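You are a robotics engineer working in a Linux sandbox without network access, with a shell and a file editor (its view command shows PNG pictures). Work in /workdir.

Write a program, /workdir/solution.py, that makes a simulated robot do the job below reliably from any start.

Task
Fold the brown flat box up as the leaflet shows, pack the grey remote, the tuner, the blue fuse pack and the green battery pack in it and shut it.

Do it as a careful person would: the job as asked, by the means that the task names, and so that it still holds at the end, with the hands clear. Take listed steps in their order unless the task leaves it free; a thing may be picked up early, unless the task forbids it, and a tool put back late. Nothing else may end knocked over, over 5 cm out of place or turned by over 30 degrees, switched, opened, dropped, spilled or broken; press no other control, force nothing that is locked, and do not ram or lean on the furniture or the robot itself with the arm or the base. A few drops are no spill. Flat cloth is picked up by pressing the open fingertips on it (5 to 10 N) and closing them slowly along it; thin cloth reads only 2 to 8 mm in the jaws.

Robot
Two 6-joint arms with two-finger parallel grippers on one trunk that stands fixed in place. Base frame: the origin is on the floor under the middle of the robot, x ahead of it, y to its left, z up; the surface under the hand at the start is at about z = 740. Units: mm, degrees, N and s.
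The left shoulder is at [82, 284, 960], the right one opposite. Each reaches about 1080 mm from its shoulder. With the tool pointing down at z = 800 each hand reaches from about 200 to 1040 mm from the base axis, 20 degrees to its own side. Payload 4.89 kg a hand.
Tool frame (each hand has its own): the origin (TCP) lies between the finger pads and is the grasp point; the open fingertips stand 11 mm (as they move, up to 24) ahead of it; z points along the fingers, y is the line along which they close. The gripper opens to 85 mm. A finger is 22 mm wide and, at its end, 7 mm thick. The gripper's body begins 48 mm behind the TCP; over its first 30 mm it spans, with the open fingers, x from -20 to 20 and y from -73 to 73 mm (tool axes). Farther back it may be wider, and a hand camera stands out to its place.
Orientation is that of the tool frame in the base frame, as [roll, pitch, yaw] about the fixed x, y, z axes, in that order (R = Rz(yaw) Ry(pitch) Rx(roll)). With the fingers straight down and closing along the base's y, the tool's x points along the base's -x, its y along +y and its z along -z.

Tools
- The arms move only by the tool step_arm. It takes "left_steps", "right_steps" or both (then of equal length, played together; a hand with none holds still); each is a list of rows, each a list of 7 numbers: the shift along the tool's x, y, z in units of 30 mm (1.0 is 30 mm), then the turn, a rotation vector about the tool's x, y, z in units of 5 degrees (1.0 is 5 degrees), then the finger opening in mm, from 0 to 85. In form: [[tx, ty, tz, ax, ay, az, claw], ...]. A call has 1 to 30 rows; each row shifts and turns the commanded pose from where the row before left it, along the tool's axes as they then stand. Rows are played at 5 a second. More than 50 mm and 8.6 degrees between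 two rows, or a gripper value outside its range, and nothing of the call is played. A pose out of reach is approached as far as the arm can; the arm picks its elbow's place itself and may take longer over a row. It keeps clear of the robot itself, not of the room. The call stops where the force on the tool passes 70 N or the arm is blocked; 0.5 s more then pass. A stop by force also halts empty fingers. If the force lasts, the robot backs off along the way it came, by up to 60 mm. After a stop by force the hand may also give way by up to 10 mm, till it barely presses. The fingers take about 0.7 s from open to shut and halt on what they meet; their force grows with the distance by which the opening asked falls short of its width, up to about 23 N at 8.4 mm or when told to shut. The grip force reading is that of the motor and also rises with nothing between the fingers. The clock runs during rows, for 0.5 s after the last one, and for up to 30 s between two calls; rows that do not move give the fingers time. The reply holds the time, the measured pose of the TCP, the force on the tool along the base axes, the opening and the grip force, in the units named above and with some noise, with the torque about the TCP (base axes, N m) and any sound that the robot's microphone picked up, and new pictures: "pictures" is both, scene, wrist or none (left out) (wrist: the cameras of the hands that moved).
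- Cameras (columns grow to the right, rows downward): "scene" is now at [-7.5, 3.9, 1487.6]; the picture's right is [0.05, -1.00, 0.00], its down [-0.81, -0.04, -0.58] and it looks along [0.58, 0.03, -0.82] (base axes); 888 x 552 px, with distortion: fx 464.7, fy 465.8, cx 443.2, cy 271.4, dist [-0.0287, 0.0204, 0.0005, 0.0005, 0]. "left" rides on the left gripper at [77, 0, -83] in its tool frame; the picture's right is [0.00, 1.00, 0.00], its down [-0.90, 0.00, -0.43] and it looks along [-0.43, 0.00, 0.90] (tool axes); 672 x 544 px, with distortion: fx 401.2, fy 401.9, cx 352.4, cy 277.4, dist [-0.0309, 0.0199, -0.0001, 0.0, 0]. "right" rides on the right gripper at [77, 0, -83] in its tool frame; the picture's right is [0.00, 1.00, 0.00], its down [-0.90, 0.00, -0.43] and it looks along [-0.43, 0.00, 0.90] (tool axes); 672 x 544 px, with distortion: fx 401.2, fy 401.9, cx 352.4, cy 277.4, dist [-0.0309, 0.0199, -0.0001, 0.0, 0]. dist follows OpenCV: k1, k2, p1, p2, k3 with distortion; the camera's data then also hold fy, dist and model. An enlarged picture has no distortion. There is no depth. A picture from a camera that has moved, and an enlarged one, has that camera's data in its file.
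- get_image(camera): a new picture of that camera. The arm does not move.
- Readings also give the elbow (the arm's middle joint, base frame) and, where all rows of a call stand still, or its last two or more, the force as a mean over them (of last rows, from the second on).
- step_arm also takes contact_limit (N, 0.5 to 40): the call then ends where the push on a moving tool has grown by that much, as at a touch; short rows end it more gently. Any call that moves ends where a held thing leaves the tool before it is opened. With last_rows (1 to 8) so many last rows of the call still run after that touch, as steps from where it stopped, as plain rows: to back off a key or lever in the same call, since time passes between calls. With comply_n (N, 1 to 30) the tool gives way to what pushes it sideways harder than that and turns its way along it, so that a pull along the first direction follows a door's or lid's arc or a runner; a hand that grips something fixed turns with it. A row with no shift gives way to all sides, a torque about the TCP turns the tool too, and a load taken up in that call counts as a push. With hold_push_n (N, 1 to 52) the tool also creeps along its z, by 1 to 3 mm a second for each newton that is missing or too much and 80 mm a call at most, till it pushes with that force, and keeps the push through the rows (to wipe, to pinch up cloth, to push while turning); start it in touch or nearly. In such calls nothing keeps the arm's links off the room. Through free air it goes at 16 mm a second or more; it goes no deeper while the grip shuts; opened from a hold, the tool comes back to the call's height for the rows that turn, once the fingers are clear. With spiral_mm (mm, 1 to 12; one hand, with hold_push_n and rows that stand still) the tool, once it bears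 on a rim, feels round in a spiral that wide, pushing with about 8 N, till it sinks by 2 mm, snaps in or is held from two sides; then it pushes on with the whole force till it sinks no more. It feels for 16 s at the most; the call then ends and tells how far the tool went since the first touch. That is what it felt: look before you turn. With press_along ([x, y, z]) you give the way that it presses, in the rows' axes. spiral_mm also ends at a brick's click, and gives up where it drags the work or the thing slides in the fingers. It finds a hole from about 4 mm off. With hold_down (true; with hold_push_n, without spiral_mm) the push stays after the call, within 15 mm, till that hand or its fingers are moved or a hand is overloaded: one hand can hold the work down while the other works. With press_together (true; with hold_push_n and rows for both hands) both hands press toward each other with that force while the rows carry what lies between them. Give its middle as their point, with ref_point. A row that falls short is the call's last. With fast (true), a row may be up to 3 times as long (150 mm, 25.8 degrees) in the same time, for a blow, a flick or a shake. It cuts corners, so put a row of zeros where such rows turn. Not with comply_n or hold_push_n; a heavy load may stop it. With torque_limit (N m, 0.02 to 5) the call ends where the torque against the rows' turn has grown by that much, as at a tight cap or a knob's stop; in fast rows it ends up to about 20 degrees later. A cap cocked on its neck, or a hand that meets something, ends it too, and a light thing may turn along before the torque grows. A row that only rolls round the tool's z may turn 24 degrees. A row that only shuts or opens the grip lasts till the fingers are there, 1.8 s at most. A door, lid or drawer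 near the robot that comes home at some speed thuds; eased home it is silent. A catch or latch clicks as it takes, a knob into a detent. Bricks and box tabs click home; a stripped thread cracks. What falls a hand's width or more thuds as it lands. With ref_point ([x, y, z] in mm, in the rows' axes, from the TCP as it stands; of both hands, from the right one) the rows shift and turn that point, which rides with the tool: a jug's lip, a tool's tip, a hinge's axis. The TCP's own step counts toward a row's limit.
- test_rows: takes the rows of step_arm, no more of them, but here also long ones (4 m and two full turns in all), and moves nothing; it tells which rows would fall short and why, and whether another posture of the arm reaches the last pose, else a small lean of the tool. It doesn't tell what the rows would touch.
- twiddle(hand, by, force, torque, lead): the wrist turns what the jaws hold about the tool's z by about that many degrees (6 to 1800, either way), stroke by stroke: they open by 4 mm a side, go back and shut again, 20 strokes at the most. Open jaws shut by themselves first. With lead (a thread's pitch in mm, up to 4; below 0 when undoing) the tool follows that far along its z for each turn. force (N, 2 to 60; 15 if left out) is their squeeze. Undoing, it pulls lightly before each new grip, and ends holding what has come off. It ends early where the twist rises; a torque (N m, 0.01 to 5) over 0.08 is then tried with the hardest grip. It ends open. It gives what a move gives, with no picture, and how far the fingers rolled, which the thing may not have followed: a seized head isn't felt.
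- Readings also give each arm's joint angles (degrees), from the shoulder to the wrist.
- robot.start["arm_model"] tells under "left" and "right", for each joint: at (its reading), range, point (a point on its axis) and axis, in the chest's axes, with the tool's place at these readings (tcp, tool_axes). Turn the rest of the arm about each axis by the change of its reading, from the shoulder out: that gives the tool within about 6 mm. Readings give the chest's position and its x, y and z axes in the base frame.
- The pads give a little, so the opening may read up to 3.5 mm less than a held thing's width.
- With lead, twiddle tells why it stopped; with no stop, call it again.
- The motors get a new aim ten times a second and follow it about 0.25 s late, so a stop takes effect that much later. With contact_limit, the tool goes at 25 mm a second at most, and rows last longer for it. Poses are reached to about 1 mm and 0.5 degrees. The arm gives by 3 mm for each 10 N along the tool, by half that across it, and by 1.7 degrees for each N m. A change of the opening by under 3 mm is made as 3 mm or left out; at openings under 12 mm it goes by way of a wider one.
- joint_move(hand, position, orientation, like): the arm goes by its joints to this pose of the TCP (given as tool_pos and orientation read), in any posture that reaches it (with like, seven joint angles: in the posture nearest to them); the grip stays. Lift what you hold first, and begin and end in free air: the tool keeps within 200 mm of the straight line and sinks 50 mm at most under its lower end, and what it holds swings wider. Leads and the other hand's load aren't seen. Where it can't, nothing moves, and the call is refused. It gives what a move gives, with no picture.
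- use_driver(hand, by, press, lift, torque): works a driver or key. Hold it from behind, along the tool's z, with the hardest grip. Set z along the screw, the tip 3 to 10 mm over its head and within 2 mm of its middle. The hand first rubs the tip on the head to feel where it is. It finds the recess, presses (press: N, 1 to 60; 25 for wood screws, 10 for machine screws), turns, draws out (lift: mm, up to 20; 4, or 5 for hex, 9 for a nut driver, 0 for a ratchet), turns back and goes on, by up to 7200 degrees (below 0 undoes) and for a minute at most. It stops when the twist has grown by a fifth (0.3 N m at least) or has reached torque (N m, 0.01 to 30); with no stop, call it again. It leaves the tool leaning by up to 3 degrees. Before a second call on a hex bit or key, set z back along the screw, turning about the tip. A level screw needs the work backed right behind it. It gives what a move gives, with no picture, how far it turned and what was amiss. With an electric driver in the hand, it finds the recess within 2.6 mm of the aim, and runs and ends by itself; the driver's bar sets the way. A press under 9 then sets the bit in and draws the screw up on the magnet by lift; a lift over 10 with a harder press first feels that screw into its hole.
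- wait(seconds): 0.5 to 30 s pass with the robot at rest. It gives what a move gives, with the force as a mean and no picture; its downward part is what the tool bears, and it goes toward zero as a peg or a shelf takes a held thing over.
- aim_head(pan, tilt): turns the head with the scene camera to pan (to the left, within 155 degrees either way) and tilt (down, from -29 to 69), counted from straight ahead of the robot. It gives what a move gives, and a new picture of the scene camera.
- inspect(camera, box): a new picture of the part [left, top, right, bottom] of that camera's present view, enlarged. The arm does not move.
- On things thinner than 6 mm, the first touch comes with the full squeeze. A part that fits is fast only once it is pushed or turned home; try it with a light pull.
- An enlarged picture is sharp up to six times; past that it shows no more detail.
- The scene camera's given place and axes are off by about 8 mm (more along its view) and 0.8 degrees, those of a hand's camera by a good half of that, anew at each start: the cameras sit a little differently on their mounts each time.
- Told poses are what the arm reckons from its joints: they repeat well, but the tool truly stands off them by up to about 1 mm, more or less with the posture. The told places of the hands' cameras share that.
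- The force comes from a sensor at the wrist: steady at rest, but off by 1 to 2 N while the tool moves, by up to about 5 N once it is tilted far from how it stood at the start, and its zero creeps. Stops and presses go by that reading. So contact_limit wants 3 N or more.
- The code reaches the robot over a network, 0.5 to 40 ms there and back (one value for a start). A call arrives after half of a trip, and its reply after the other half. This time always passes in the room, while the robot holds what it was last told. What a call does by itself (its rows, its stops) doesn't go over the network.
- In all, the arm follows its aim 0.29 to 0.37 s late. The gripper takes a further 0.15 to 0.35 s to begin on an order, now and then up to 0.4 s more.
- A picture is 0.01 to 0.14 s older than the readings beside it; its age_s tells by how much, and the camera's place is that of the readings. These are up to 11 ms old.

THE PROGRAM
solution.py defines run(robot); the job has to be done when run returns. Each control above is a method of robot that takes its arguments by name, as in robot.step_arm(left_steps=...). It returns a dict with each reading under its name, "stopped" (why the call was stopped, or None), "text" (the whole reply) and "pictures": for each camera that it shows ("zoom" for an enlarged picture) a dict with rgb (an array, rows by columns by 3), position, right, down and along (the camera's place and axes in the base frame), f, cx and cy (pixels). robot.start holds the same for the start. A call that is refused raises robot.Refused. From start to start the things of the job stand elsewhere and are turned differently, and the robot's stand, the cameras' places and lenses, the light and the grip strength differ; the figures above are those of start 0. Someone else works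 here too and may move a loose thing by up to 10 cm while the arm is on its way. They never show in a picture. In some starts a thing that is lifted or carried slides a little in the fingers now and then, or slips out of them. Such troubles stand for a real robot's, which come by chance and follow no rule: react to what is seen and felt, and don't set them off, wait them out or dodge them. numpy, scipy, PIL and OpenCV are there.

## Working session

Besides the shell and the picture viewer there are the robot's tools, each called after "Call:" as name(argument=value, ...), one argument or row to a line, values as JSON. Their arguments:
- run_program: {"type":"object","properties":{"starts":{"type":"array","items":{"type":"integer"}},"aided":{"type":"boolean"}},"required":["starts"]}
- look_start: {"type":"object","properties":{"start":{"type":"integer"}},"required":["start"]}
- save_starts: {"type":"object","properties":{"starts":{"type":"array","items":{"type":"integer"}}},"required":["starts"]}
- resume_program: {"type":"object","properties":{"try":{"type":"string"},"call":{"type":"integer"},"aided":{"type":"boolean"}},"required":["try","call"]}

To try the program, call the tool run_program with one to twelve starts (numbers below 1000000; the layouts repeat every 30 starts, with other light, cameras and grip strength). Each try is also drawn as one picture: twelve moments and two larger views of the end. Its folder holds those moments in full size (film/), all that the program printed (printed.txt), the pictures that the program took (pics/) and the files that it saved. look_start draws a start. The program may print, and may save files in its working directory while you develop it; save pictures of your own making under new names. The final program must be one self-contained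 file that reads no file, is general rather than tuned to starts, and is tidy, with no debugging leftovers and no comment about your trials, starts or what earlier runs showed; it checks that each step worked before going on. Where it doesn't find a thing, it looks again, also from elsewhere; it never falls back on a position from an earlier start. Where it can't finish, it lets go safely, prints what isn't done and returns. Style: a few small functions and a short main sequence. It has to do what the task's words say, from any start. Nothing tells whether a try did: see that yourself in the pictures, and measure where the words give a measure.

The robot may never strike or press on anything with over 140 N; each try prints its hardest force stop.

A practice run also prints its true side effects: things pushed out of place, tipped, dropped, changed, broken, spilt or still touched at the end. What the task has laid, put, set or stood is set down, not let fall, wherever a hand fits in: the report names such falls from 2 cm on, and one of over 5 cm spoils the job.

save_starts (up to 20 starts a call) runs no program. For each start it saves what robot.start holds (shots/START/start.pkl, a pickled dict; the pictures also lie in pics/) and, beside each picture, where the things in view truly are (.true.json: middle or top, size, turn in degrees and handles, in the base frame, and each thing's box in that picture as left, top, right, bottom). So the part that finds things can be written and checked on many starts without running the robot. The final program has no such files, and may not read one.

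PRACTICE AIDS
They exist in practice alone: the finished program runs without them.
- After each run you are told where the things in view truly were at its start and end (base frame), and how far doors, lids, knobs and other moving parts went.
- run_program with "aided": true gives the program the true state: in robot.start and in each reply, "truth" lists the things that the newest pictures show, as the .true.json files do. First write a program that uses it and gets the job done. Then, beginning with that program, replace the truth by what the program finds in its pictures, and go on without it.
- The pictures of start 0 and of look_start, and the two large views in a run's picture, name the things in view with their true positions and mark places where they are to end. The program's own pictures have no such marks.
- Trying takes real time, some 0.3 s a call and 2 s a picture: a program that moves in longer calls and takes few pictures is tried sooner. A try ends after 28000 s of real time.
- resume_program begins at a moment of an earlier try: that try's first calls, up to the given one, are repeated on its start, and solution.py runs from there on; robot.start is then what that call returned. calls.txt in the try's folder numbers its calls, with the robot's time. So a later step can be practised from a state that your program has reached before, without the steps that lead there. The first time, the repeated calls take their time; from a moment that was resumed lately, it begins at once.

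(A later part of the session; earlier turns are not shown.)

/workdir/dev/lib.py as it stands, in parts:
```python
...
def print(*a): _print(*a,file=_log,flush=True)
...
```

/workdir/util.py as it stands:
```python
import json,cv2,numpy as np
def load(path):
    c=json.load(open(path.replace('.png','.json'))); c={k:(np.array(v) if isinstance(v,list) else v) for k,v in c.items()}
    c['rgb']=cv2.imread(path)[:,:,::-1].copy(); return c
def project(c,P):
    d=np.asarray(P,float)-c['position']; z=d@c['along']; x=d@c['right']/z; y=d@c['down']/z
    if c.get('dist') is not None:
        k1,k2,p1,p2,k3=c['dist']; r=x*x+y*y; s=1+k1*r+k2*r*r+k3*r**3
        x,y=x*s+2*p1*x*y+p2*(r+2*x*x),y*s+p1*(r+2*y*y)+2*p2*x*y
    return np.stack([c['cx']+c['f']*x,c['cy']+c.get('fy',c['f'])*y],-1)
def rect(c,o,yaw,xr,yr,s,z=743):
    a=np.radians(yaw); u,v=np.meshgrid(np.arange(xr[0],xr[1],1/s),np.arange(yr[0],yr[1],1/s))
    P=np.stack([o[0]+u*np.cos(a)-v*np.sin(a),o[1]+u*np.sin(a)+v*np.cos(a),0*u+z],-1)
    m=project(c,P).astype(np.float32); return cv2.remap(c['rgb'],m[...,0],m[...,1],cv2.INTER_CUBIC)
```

View /workdir/pics/all0.png

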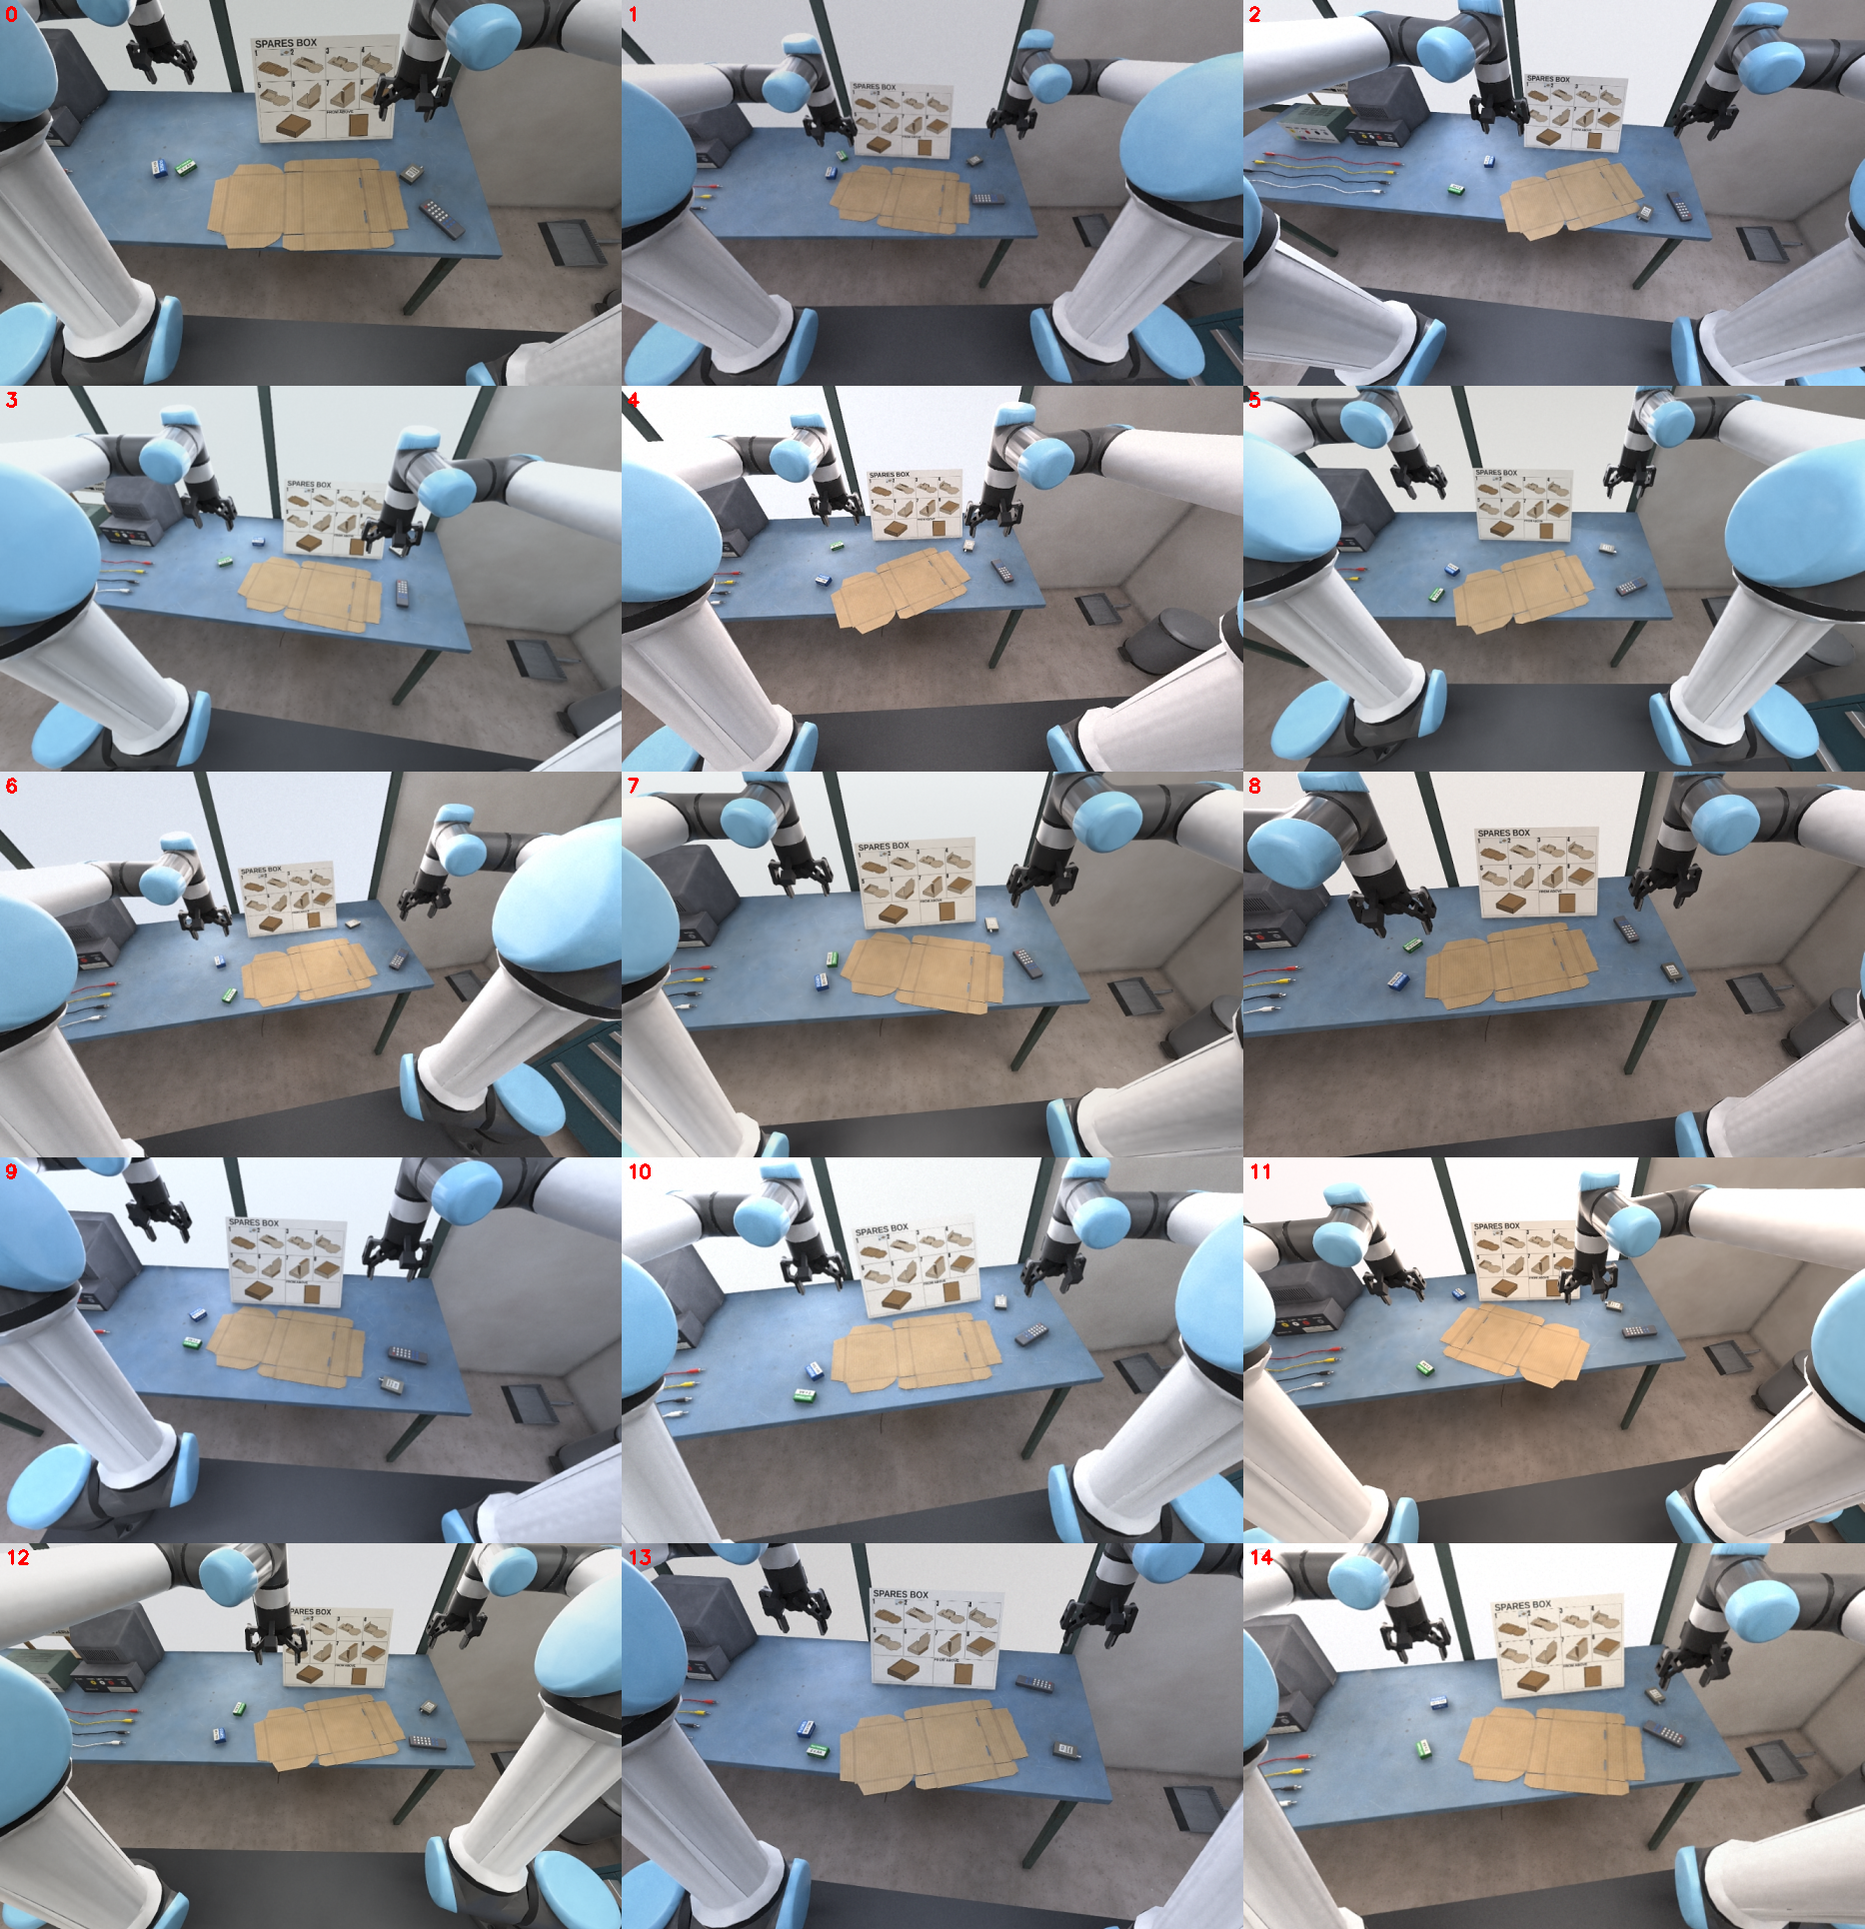

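```bash
cd /workdir && cat > lay.py <<'EOF'
import json,glob,numpy as np
def truth(n):
    T={}
    for f in glob.glob(f'shots/{n}/pics/*.true.json'):
        for t in json.load(open(f))['things']: T[t['name']]=t
    return T
if __name__=='__main__':
  for n in range(30):
    T=truth(n); b=T['brown flat box']; a=np.radians(b['yaw']); R=np.array([[np.cos(a),-np.sin(a)],[np.sin(a),np.cos(a)]]); fl=-1 if R[0,0]<0 else 1
    s=f"{n:2d} {b['centre']} {b['yaw']:4.0f} {b['size']} "
    for k in ('grey remote','tuner','blue fuse pack','green battery pack'):
        if k not in T: s+=' -- '; continue
        t=T[k]; q=R.T@(np.array(t['centre'][:2])-b['centre'][:2]); s+=f" {k.split()[-1 if 'rem' in k or k=='tuner' else 1][:3]}({q[0]*fl:.0f},{q[1]:.0f},{(t['yaw']-b['yaw'])%180:.0f}) {t['size'] if n%10==0 else ''}"
    print(s,[ (k,T[k].get('centre')) for k in T if 'box' not in k and k not in ('grey remote','tuner','blue fuse pack','green battery pack')])
EOF
python3 lay.py; python3 - <<'EOF'
from lay import truth
print({k:sorted({tuple(truth(n)[k]['size']) for n in range(30) if k in truth(n)}) for k in ('grey remote','tuner','blue fuse pack','green battery pack')})
EOF
```

```text
 0 [499.0, -30.0, 741.0]    4 [203.0, 173.0, 3.0]  rem(-73,-277,124) [42.0, 125.0, 19.0] tun(83,-234,43) [42.0, 74.0, 17.0] fus(122,509,20) [50.0, 36.0, 22.0] bat(124,432,132) [55.0, 32.0, 18.0] []
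 1 [569.0, 18.0, 741.0]   -8 [203.0, 173.0, 3.0]  rem(18,-259,8)  tun(221,-200,41)  fus(65,382,9)  bat(171,376,42)  []
 2 [615.0, -79.0, 741.0]   24 [203.0, 173.0, 3.0]  rem(-175,-281,80)  tun(-165,-142,38)  fus(265,345,160)  bat(155,490,54)  []
 3 [622.0, 21.0, 741.0]   -5 [203.0, 173.0, 3.0]  rem(53,-263,91)  tun(288,-251,139)  fus(209,359,98)  bat(58,449,128)  []
 4 [650.0, 23.0, 741.0]   24 [203.0, 173.0, 3.0]  rem(-119,-322,81)  tun(69,-280,47)  fus(160,347,43)  bat(348,253,94)  []
 5 [553.0, 32.0, 741.0]   19 [203.0, 173.0, 3.0]  rem(-136,-324,7)  tun(76,-331,143)  fus(175,331,39)  bat(70,397,142)  [('leaflet', [889.0, 115.0, 873.0])]
 6 [668.0, -201.0, 741.0]    4 [203.0, 173.0, 3.0]  rem(-44,-307,40)  tun(230,-210,19)  fus(124,419,9)  bat(-61,387,147)  []
 7 [598.0, -110.0, 741.0]  -15 [203.0, 173.0, 3.0]  rem(75,-267,121)  tun(240,-140,102)  fus(-126,379,31)  bat(-29,383,18)  []
 8 [684.0, -26.0, 741.0]    7 [203.0, 173.0, 3.0]  rem(53,-337,94)  tun(-164,-401,91)  fus(-9,413,145)  bat(143,382,130)  []
 9 [566.0, 48.0, 741.0]   -7 [203.0, 173.0, 3.0]  rem(15,-333,176)  tun(-107,-278,168)  fus(53,423,149)  bat(-76,386,87)  []
10 [649.0, -123.0, 741.0]    0 [203.0, 173.0, 3.0]  rem(-3,-317,27) [42.0, 125.0, 19.0] tun(175,-264,73) [42.0, 74.0, 17.0] fus(-46,386,31) [50.0, 36.0, 22.0] bat(-130,406,73) [55.0, 32.0, 18.0] []
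11 [699.0, 107.0, 741.0]  151 [203.0, 173.0, 3.0]  rem(195,494,29)  tun(302,371,0)  fus(146,-259,65)  bat(-221,-152,75)  []
12 [611.0, -131.0, 741.0]   13 [203.0, 173.0, 3.0]  rem(-134,-249,161)  tun(17,-330,32)  fus(45,459,5)  bat(161,384,156)  []
13 [603.0, 15.0, 741.0]   17 [203.0, 173.0, 3.0]  rem(178,-313,148)  tun(-105,-297,150)  fus(115,438,161)  bat(27,399,65)  []
14 [547.0, -154.0, 741.0]  -14 [203.0, 173.0, 3.0]  rem(74,-258,151)  tun(235,-249,119)  fus(128,463,113)  bat(-62,445,35)  []
15 [610.0, 147.0, 741.0]  -20 [203.0, 173.0, 3.0]  rem(367,-260,111)  tun(236,-417,171)  fus(-177,340,29)  bat(-61,427,174)  []
16 [761.0, 15.0, 741.0]   16 [203.0, 173.0, 3.0]  rem(6,-319,145)  tun(-161,-319,71)  fus(290,323,91)  bat(17,414,113)  []
17 [561.0, -176.0, 741.0]    7 [203.0, 173.0, 3.0]  rem(-65,-274,140)  tun(219,-175,91)  fus(240,474,159)  bat(23,467,47)  []
18 [628.0, -138.0, 741.0]    4 [203.0, 173.0, 3.0]  rem(-67,-280,17)  tun(46,-274,115)  fus(-39,533,124)  bat(-83,413,174)  []
19 [571.0, 65.0, 741.0]   18 [203.0, 173.0, 3.0]  rem(-208,-361,172)  tun(-50,-355,11)  fus(357,313,137)  bat(38,460,32)  []
20 [581.0, -150.0, 741.0]   22 [203.0, 173.0, 3.0]  rem(31,-349,141) [42.0, 125.0, 19.0] tun(-103,-260,120) [42.0, 74.0, 17.0] fus(180,405,159) [50.0, 36.0, 22.0] bat(351,308,141) [55.0, 32.0, 18.0] []
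21 [647.0, 0.0, 741.0]    3 [203.0, 173.0, 3.0]  rem(-52,-344,166)  tun(66,-332,132)  fus(-21,480,31)  bat(211,282,110)  []
22 [546.0, -33.0, 741.0]  -10 [203.0, 173.0, 3.0]  rem(75,-320,26)  tun(199,-256,156)  fus(-26,402,153)  bat(131,379,49)  [('leaflet', [876.0, -64.0, 873.0])]
23 [616.0, -154.0, 741.0]   -7 [203.0, 173.0, 3.0]  rem(-12,-271,83)  tun(240,-179,134)  fus(-117,383,61)  bat(-50,515,6)  []
24 [484.0, -69.0, 741.0]   -3 [203.0, 173.0, 3.0]  rem(34,-329,155)  tun(207,-264,103)  fus(-66,402,7)  bat(-25,483,174)  []
25 [613.0, -78.0, 741.0]   10 [203.0, 173.0, 3.0]  rem(-54,-290,109)  tun(138,-335,160)  fus(205,279,178)  bat(207,368,26)  []
26 [640.0, 15.0, 741.0]   26 [203.0, 173.0, 3.0]  rem(-233,-266,4)  tun(-2,-365,83)  fus(221,213,77)  bat(298,178,79)  []
27 [499.0, 106.0, 741.0]    8 [203.0, 173.0, 3.0]  rem(-68,-402,32)  tun(220,-457,115)  fus(33,411,116)  bat(228,240,100)  [('leaflet', [819.0, -18.0, 873.0])]
28 [506.0, 26.0, 741.0]    2 [203.0, 173.0, 3.0]  rem(34,-225,96)  tun(91,-350,62)  fus(28,406,47)  bat(232,357,15)  []
29 [575.0, 186.0, 741.0]  173 [203.0, 173.0, 3.0]  rem(-5,523,78)  tun(111,459,151)  fus(203,-232,2)  bat(-32,-324,2)  []
{'grey remote': [(42.0, 125.0, 19.0)], 'tuner': [(42.0, 74.0, 17.0)], 'blue fuse pack': [(50.0, 36.0, 22.0)], 'green battery pack': [(55.0, 32.0, 18.0)]}
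```

```bash
cd /workdir && cat runs/038_start0/pics/$(ls runs/038_start0/pics | grep zoom.json | head -1); echo; cat shots/0/pics/000_scene.json; echo; cat > top.py <<'EOF'
import numpy as np,cv2
from util import *; from lay import truth
ims=[]
for n in range(30):
    b=truth(n)['brown flat box']; c=load(f'shots/{n}/pics/000_scene.png'); yaw=b['yaw']
    im=rect(c,b['centre'],yaw,(-260,330),(-380,520),.55); fl=np.cos(np.radians(yaw))<0
    if fl: im=rect(c,b['centre'],yaw,(-330,260),(-380,520),.55)[:,::-1]
    im=np.ascontiguousarray(im.transpose(1,0,2)[::-1,::-1]); H,W=im.shape[:2]
    def px(X,Y): return int(W-(Y+380)*.55),int(H-(X+260)*.55)
    for (X0,Y0,X1,Y1) in ((150,10,182,30),(-182,10,-150,30),(138,240,170,260),(-170,240,-138,260),(-10,337,10,369),(-10,-218,10,-186)): cv2.rectangle(im,px(X0,Y0),px(X1,Y1),(255,0,0),1)
    cv2.line(im,px(200,-100),px(200,300),(255,255,0),1)
    cv2.putText(im,str(n),(5,25),0,.8,(255,0,0),2); ims.append(im)
for k in range(2):
    s=ims[16*k:16*k+16]; s+=[s[0]*0]*(16-len(s))
    cv2.imwrite(f'pics/top{k}.png',np.vstack([np.hstack(s[i:i+4]) for i in range(0,16,4)])[:,:,::-1])
EOF
python3 top.py
```

```text
{"position": [-7.4, 3.9, 1487.6], "right": [0.0498, -0.9988, 0.0], "down": [-0.8141, -0.0406, -0.5793], "along": [0.5786, 0.0288, -0.8151], "f": 1471.2, "cx": 596.3, "cy": 322.1, "age_s": 0.041}
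{"position": [-7.5, 3.9, 1487.6], "right": [0.0498, -0.9988, 0.0], "down": [-0.8141, -0.0406, -0.5794], "along": [0.5786, 0.0289, -0.8151], "f": 464.7, "cx": 443.2, "cy": 271.4, "fy": 465.8, "dist": [-0.0287, 0.0204, 0.0005, 0.0005, 0], "model": "radial", "age_s": 0.042}
```

View /workdir/pics/top0.png

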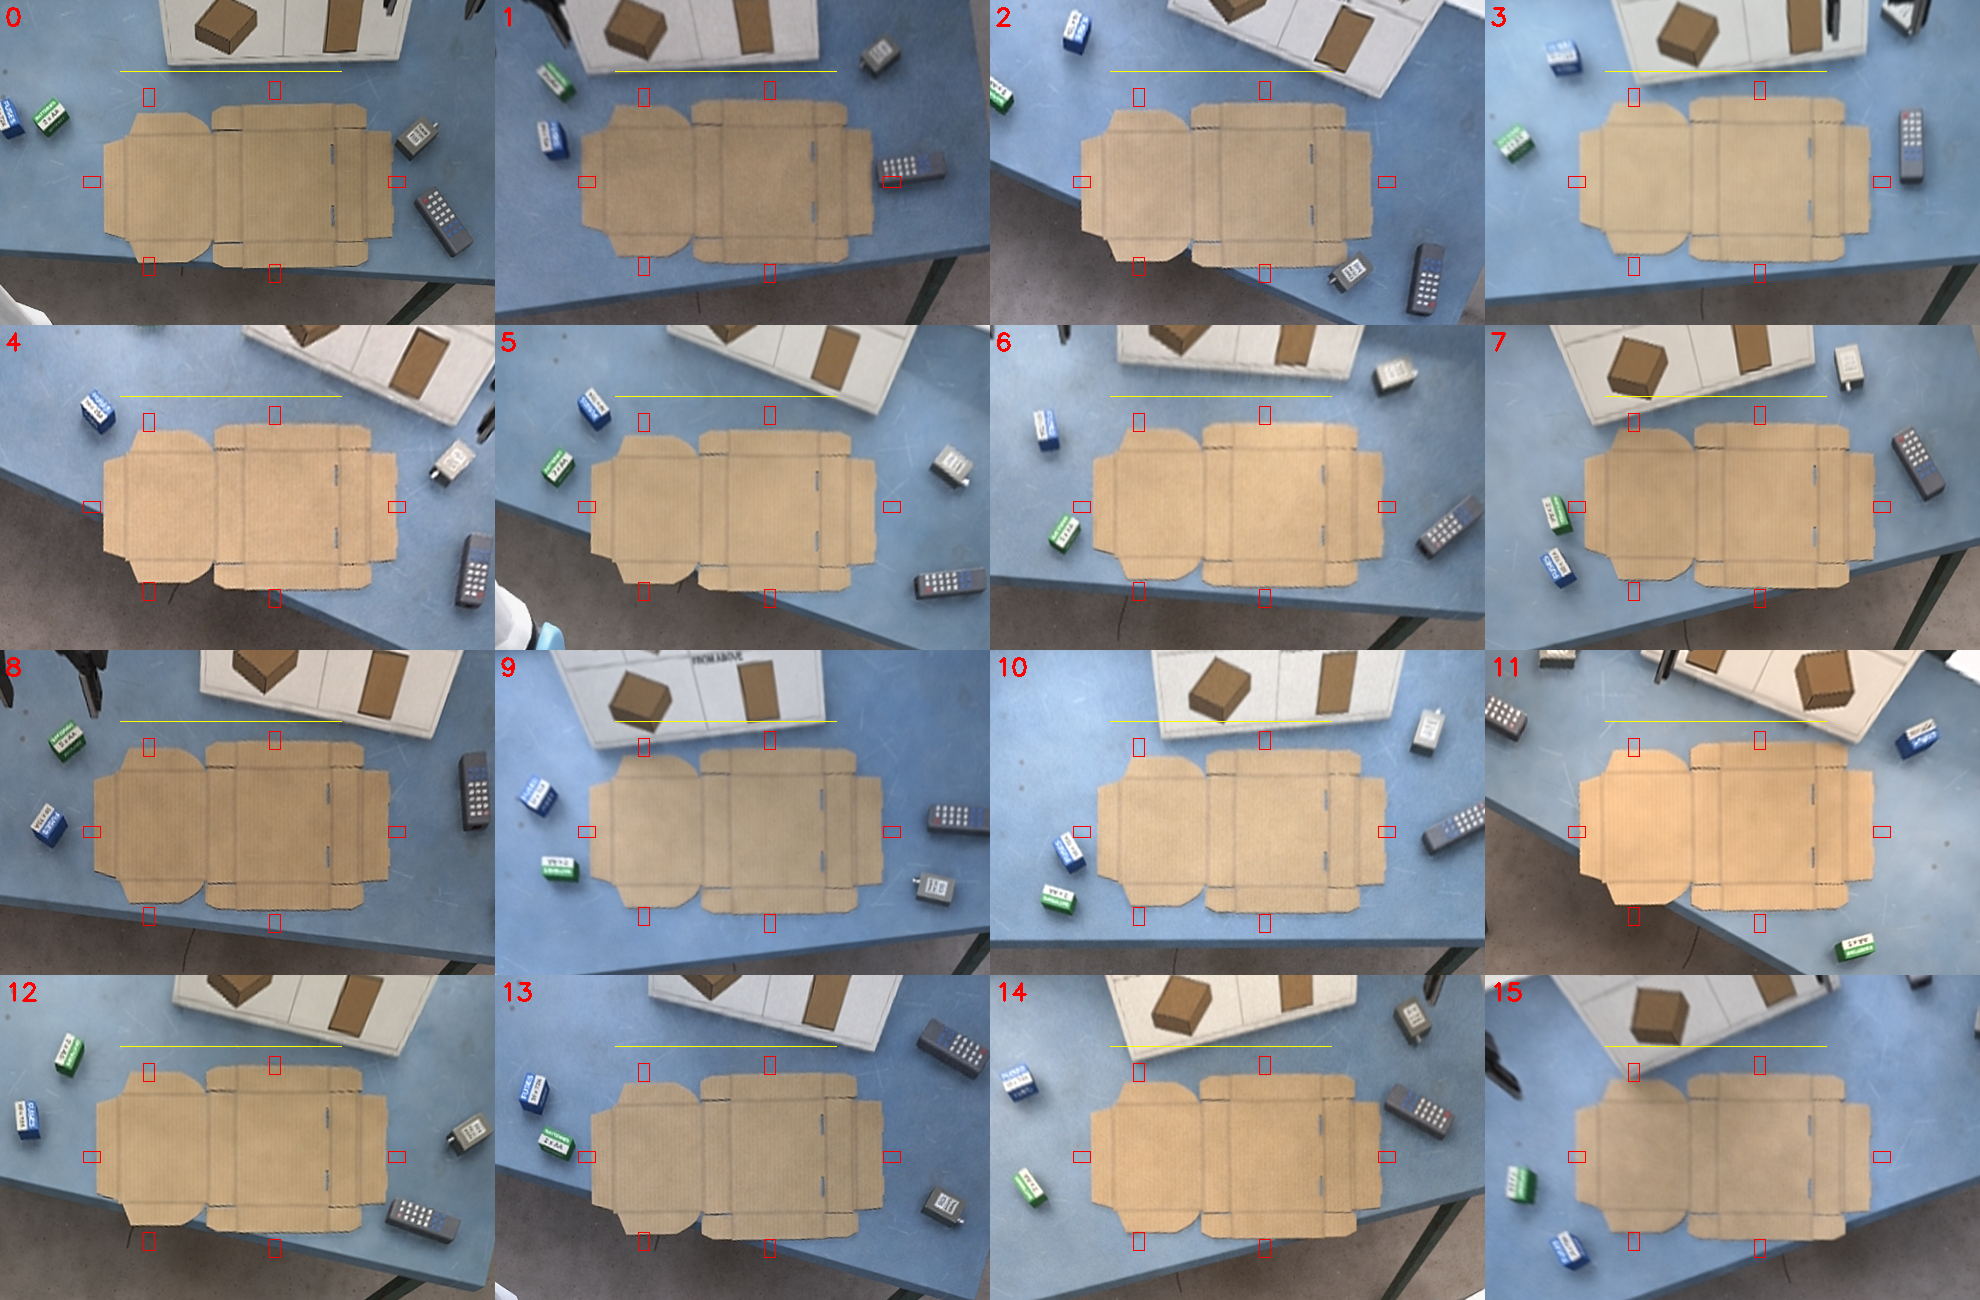

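View /workdir/pics/top1.png

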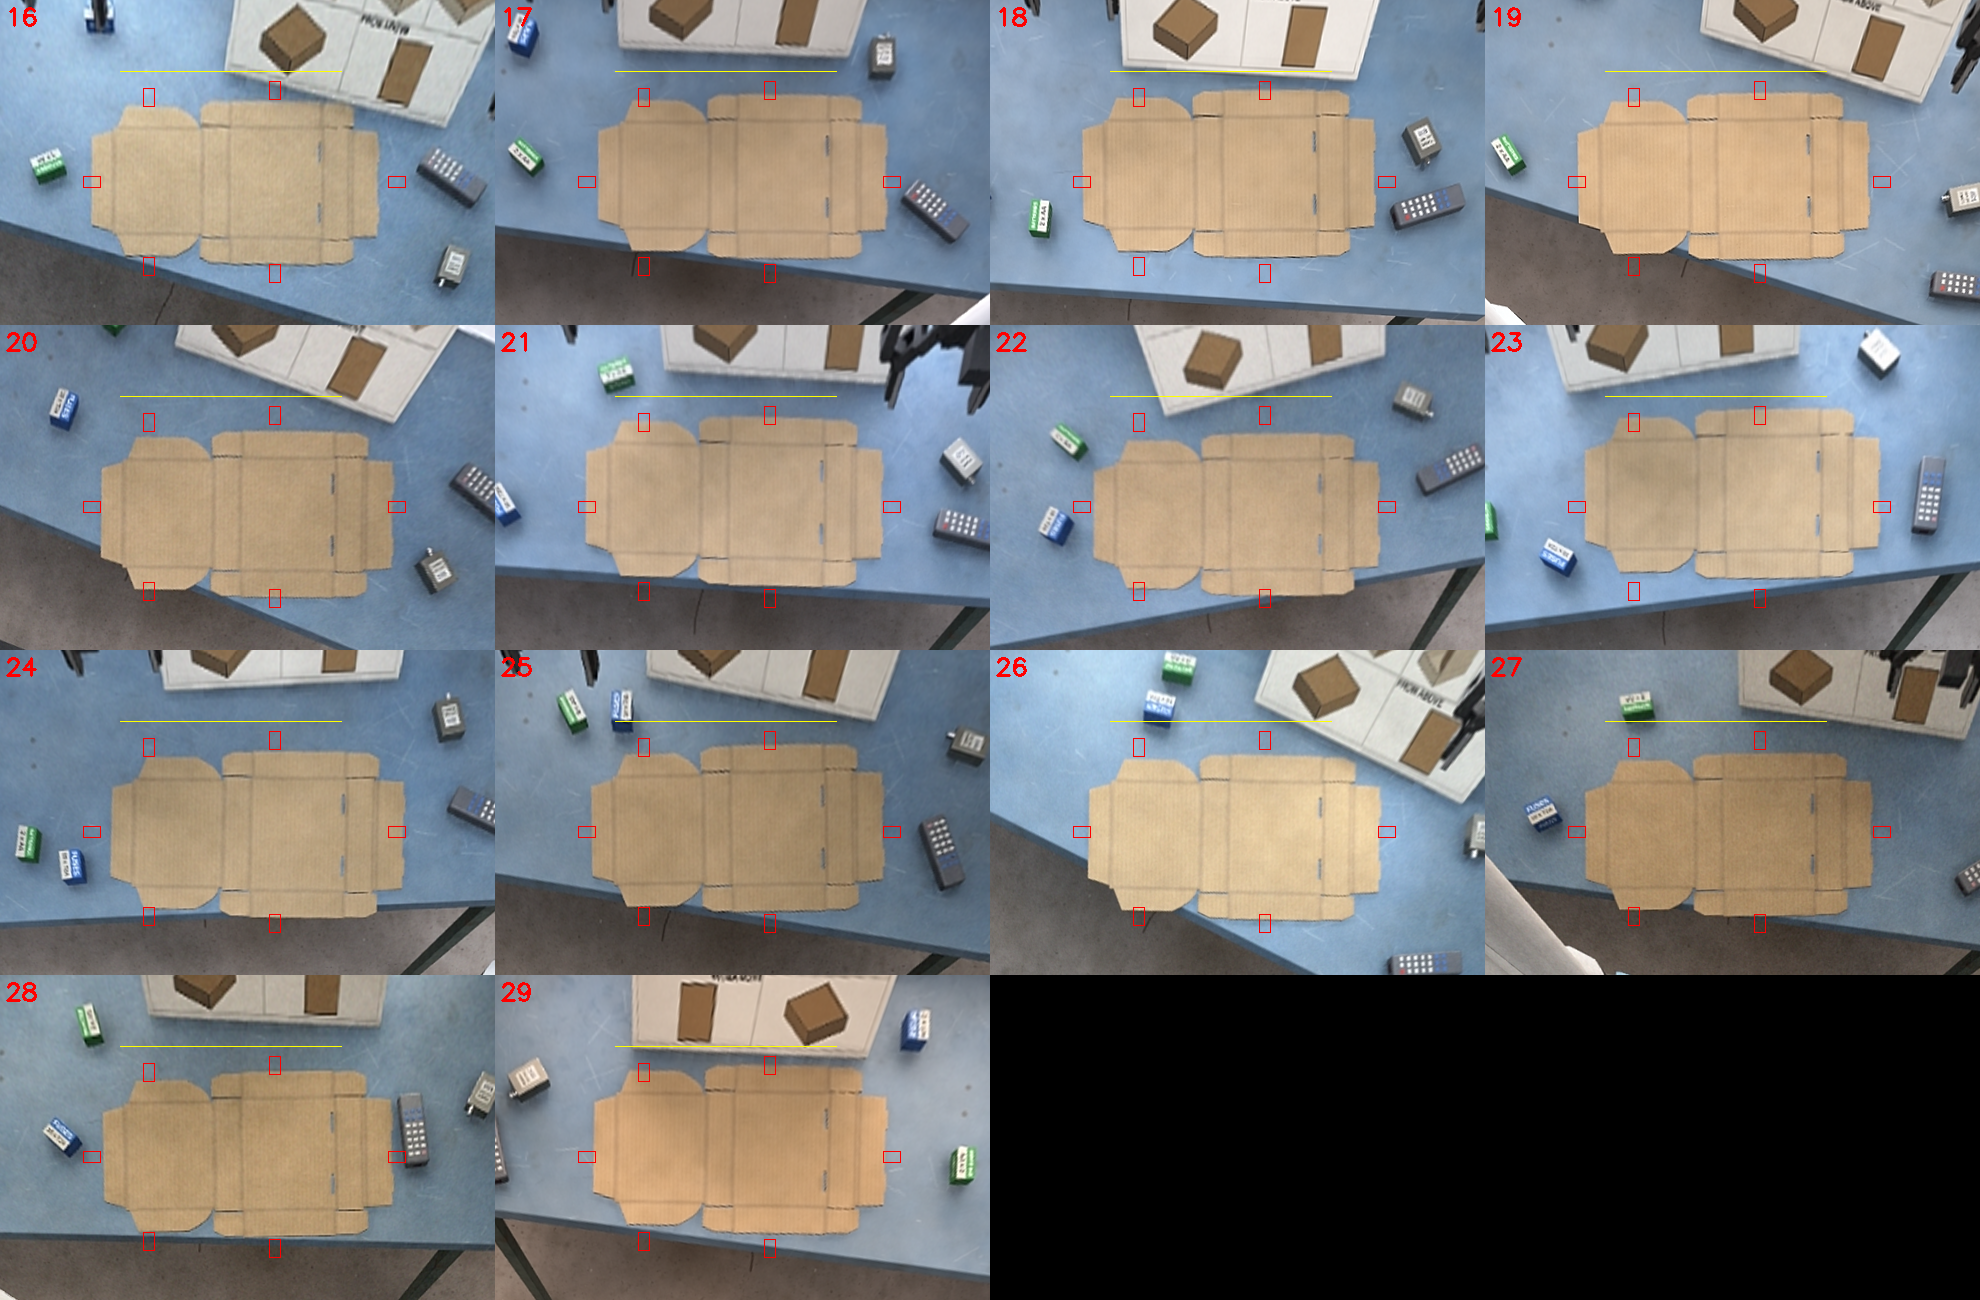

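```bash
cd /workdir && python3 - <<'EOF'
import numpy as np,cv2
from util import *; from lay import truth
np.set_printoptions(precision=3,suppress=True,linewidth=200)
for n in range(30):
    T=truth(n); b=T['brown flat box']; c=load(f'shots/{n}/pics/000_scene.png'); o=np.array(b['centre'])
    def col(c,p,r=4):
        u,v=project(c,p).round().astype(int); return np.median(c['rgb'][v-r:v+r+1,u-r:u+r+1].reshape(-1,3),0)
    k=col(c,o); t=col(c,o+[0,330 if abs(b['yaw'])<90 else 260,0]+np.array([60,60,0])); f=col(c,o+[-300,0,0]); w=col(c,o+[0,0,0]+np.array([300,0,200]))
    ch=lambda v:np.array([(v[0]-v[2])/v.sum(),(2*v[1]-v[0]-v[2])/v.sum()])
    print(n,k,ch(k),t,ch(t),f,ch(f),w,ch(w))
EOF
```

```text
0 [161. 137. 104.] [0.142 0.022] [118. 140. 160.] [-0.1    0.005] [94. 86. 81.] [ 0.05  -0.011] [179. 176. 169.] [0.019 0.008]
1 [159. 135. 111.] [0.119 0.   ] [107. 125. 150.] [-0.113 -0.018] [91. 82. 83.] [ 0.031 -0.039] [179. 175. 175.] [ 0.008 -0.008]
2 [184. 159. 134.] [0.105 0.   ] [127. 150. 181.] [-0.118 -0.017] [100.  93.  95.] [ 0.017 -0.031] [187. 184. 186.] [ 0.002 -0.009]
3 [201. 178. 145.] [0.107 0.019] [152. 182. 213.] [-0.112 -0.002] [96. 90. 88.] [ 0.029 -0.015] [211. 214. 214.] [-0.005  0.005]
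4 [214. 176. 140.] [ 0.14  -0.004] [158. 177. 205.] [-0.087 -0.017] [94. 83. 77.] [ 0.067 -0.02 ] [227. 218. 213.] [ 0.021 -0.006]
5 [203. 174. 139.] [0.124 0.012] [136. 170. 215.] [-0.152 -0.021] [98. 89. 84.] [ 0.052 -0.015] [172. 166. 157.] [0.03  0.006]
6 [225. 189. 148.] [0.137 0.009] [139. 156. 178.] [-0.082 -0.011] [98. 88. 83.] [ 0.056 -0.019] [210. 204. 198.] [0.02 0.  ]
7 [203. 170. 131.] [0.143 0.012] [119. 136. 146.] [-0.067  0.017] [130. 116. 107.] [ 0.065 -0.014] [175. 156. 135.] [0.086 0.004]
8 [168. 139. 104.] [0.156 0.015] [104. 120. 137.] [-0.091 -0.003] [89. 78. 72.] [ 0.071 -0.021] [170. 149. 128.] [0.094 0.   ]
9 [174. 155. 130.] [0.096 0.013] [132. 158. 192.] [-0.124 -0.017] [87. 82. 85.] [ 0.008 -0.031] [177. 181. 187.] [-0.018 -0.004]
10 [226. 195. 159.] [0.116 0.009] [167. 193. 224.] [-0.098 -0.009] [95. 88. 84.] [ 0.041 -0.011] [221. 218. 214.] [0.011 0.002]
11 [227. 183. 135.] [0.169 0.007] [168. 182. 197.] [-0.053 -0.002] [88. 75. 67.] [ 0.091 -0.022] [160. 123.  87.] [ 0.197 -0.003]
12 [188. 159. 120.] [0.146 0.021] [118. 138. 153.] [-0.086  0.012] [101.  92.  84.] [ 0.061 -0.004] [201. 195. 183.] [0.031 0.01 ]
13 [175. 153. 127.] [0.105 0.009] [131. 156. 190.] [-0.124 -0.019] [95. 89. 91.] [ 0.015 -0.029] [198. 200. 205.] [-0.012 -0.005]
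14 [208. 171. 129.] [0.156 0.01 ] [161. 179. 195.] [-0.064  0.004] [111.  98.  89.] [ 0.074 -0.013] [242. 233. 219.] [0.033 0.007]
15 [186. 161. 133.] [0.11  0.006] [130. 155. 188.] [-0.123 -0.017] [118. 112. 114.] [ 0.012 -0.023] [186. 184. 184.] [ 0.004 -0.004]
16 [199. 179. 146.] [0.101 0.025] [160. 193. 223.] [-0.109  0.005] [72. 67. 63.] [ 0.045 -0.005] [175. 169. 154.] [0.042 0.018]
17 [188. 160. 129.] [0.124 0.006] [123. 147. 175.] [-0.117 -0.009] [101.  93.  91.] [ 0.035 -0.021] [185. 180. 177.] [ 0.015 -0.004]
18 [207. 176. 140.] [0.128 0.01 ] [143. 164. 187.] [-0.089 -0.004] [112. 103.  98.] [ 0.045 -0.013] [188. 171. 151.] [0.073 0.006]
19 [219. 182. 140.] [0.146 0.009] [152. 171. 192.] [-0.078 -0.004] [111.  98.  89.] [ 0.074 -0.013] [207. 200. 191.] [0.027 0.003]
20 [183. 157. 122.] [0.132 0.019] [110. 132. 155.] [-0.113 -0.003] [106.  98.  94.] [ 0.04  -0.013] [166. 157. 153.] [ 0.027 -0.011]
21 [191. 167. 138.] [0.107 0.01 ] [143. 168. 200.] [-0.112 -0.014] [104.  97.  97.] [ 0.023 -0.023] [204. 203. 205.] [-0.002 -0.005]
22 [197. 169. 136.] [0.122 0.01 ] [134. 156. 190.] [-0.117 -0.025] [115. 106. 103.] [ 0.037 -0.019] [174. 160. 144.] [0.063 0.004]
23 [212. 188. 156.] [0.101 0.014] [147. 175. 207.] [-0.113 -0.008] [129. 125. 126.] [ 0.008 -0.013] [196. 196. 195.] [0.002 0.002]
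24 [190. 165. 132.] [0.119 0.016] [104. 128. 152.] [-0.125  0.   ] [120. 113. 108.] [ 0.035 -0.006] [200. 200. 197.] [0.005 0.005]
25 [167. 141. 108.] [0.142 0.017] [126. 145. 163.] [-0.085  0.002] [88. 79. 73.] [ 0.062 -0.013] [188. 183. 172.] [0.029 0.011]
26 [227. 201. 158.] [0.118 0.029] [171. 203. 230.] [-0.098  0.008] [84. 78. 72.] [0.051 0.   ] [181. 170. 153.] [0.056 0.012]
27 [169. 139. 100.] [0.169 0.022] [119. 135. 149.] [-0.074  0.005] [99. 86. 77.] [ 0.084 -0.015] [107.  83.  59.] [0.193 0.   ]
28 [188. 157. 115.] [0.159 0.024] [128. 147. 159.] [-0.071  0.016] [97. 85. 75.] [ 0.086 -0.008] [181. 173. 159.] [0.043 0.012]
29 [191. 152. 110.] [0.179 0.007] [162. 172. 183.] [-0.041 -0.002] [113.  96.  84.] [ 0.099 -0.017] [194. 178. 162.] [0.06 0.  ]
```

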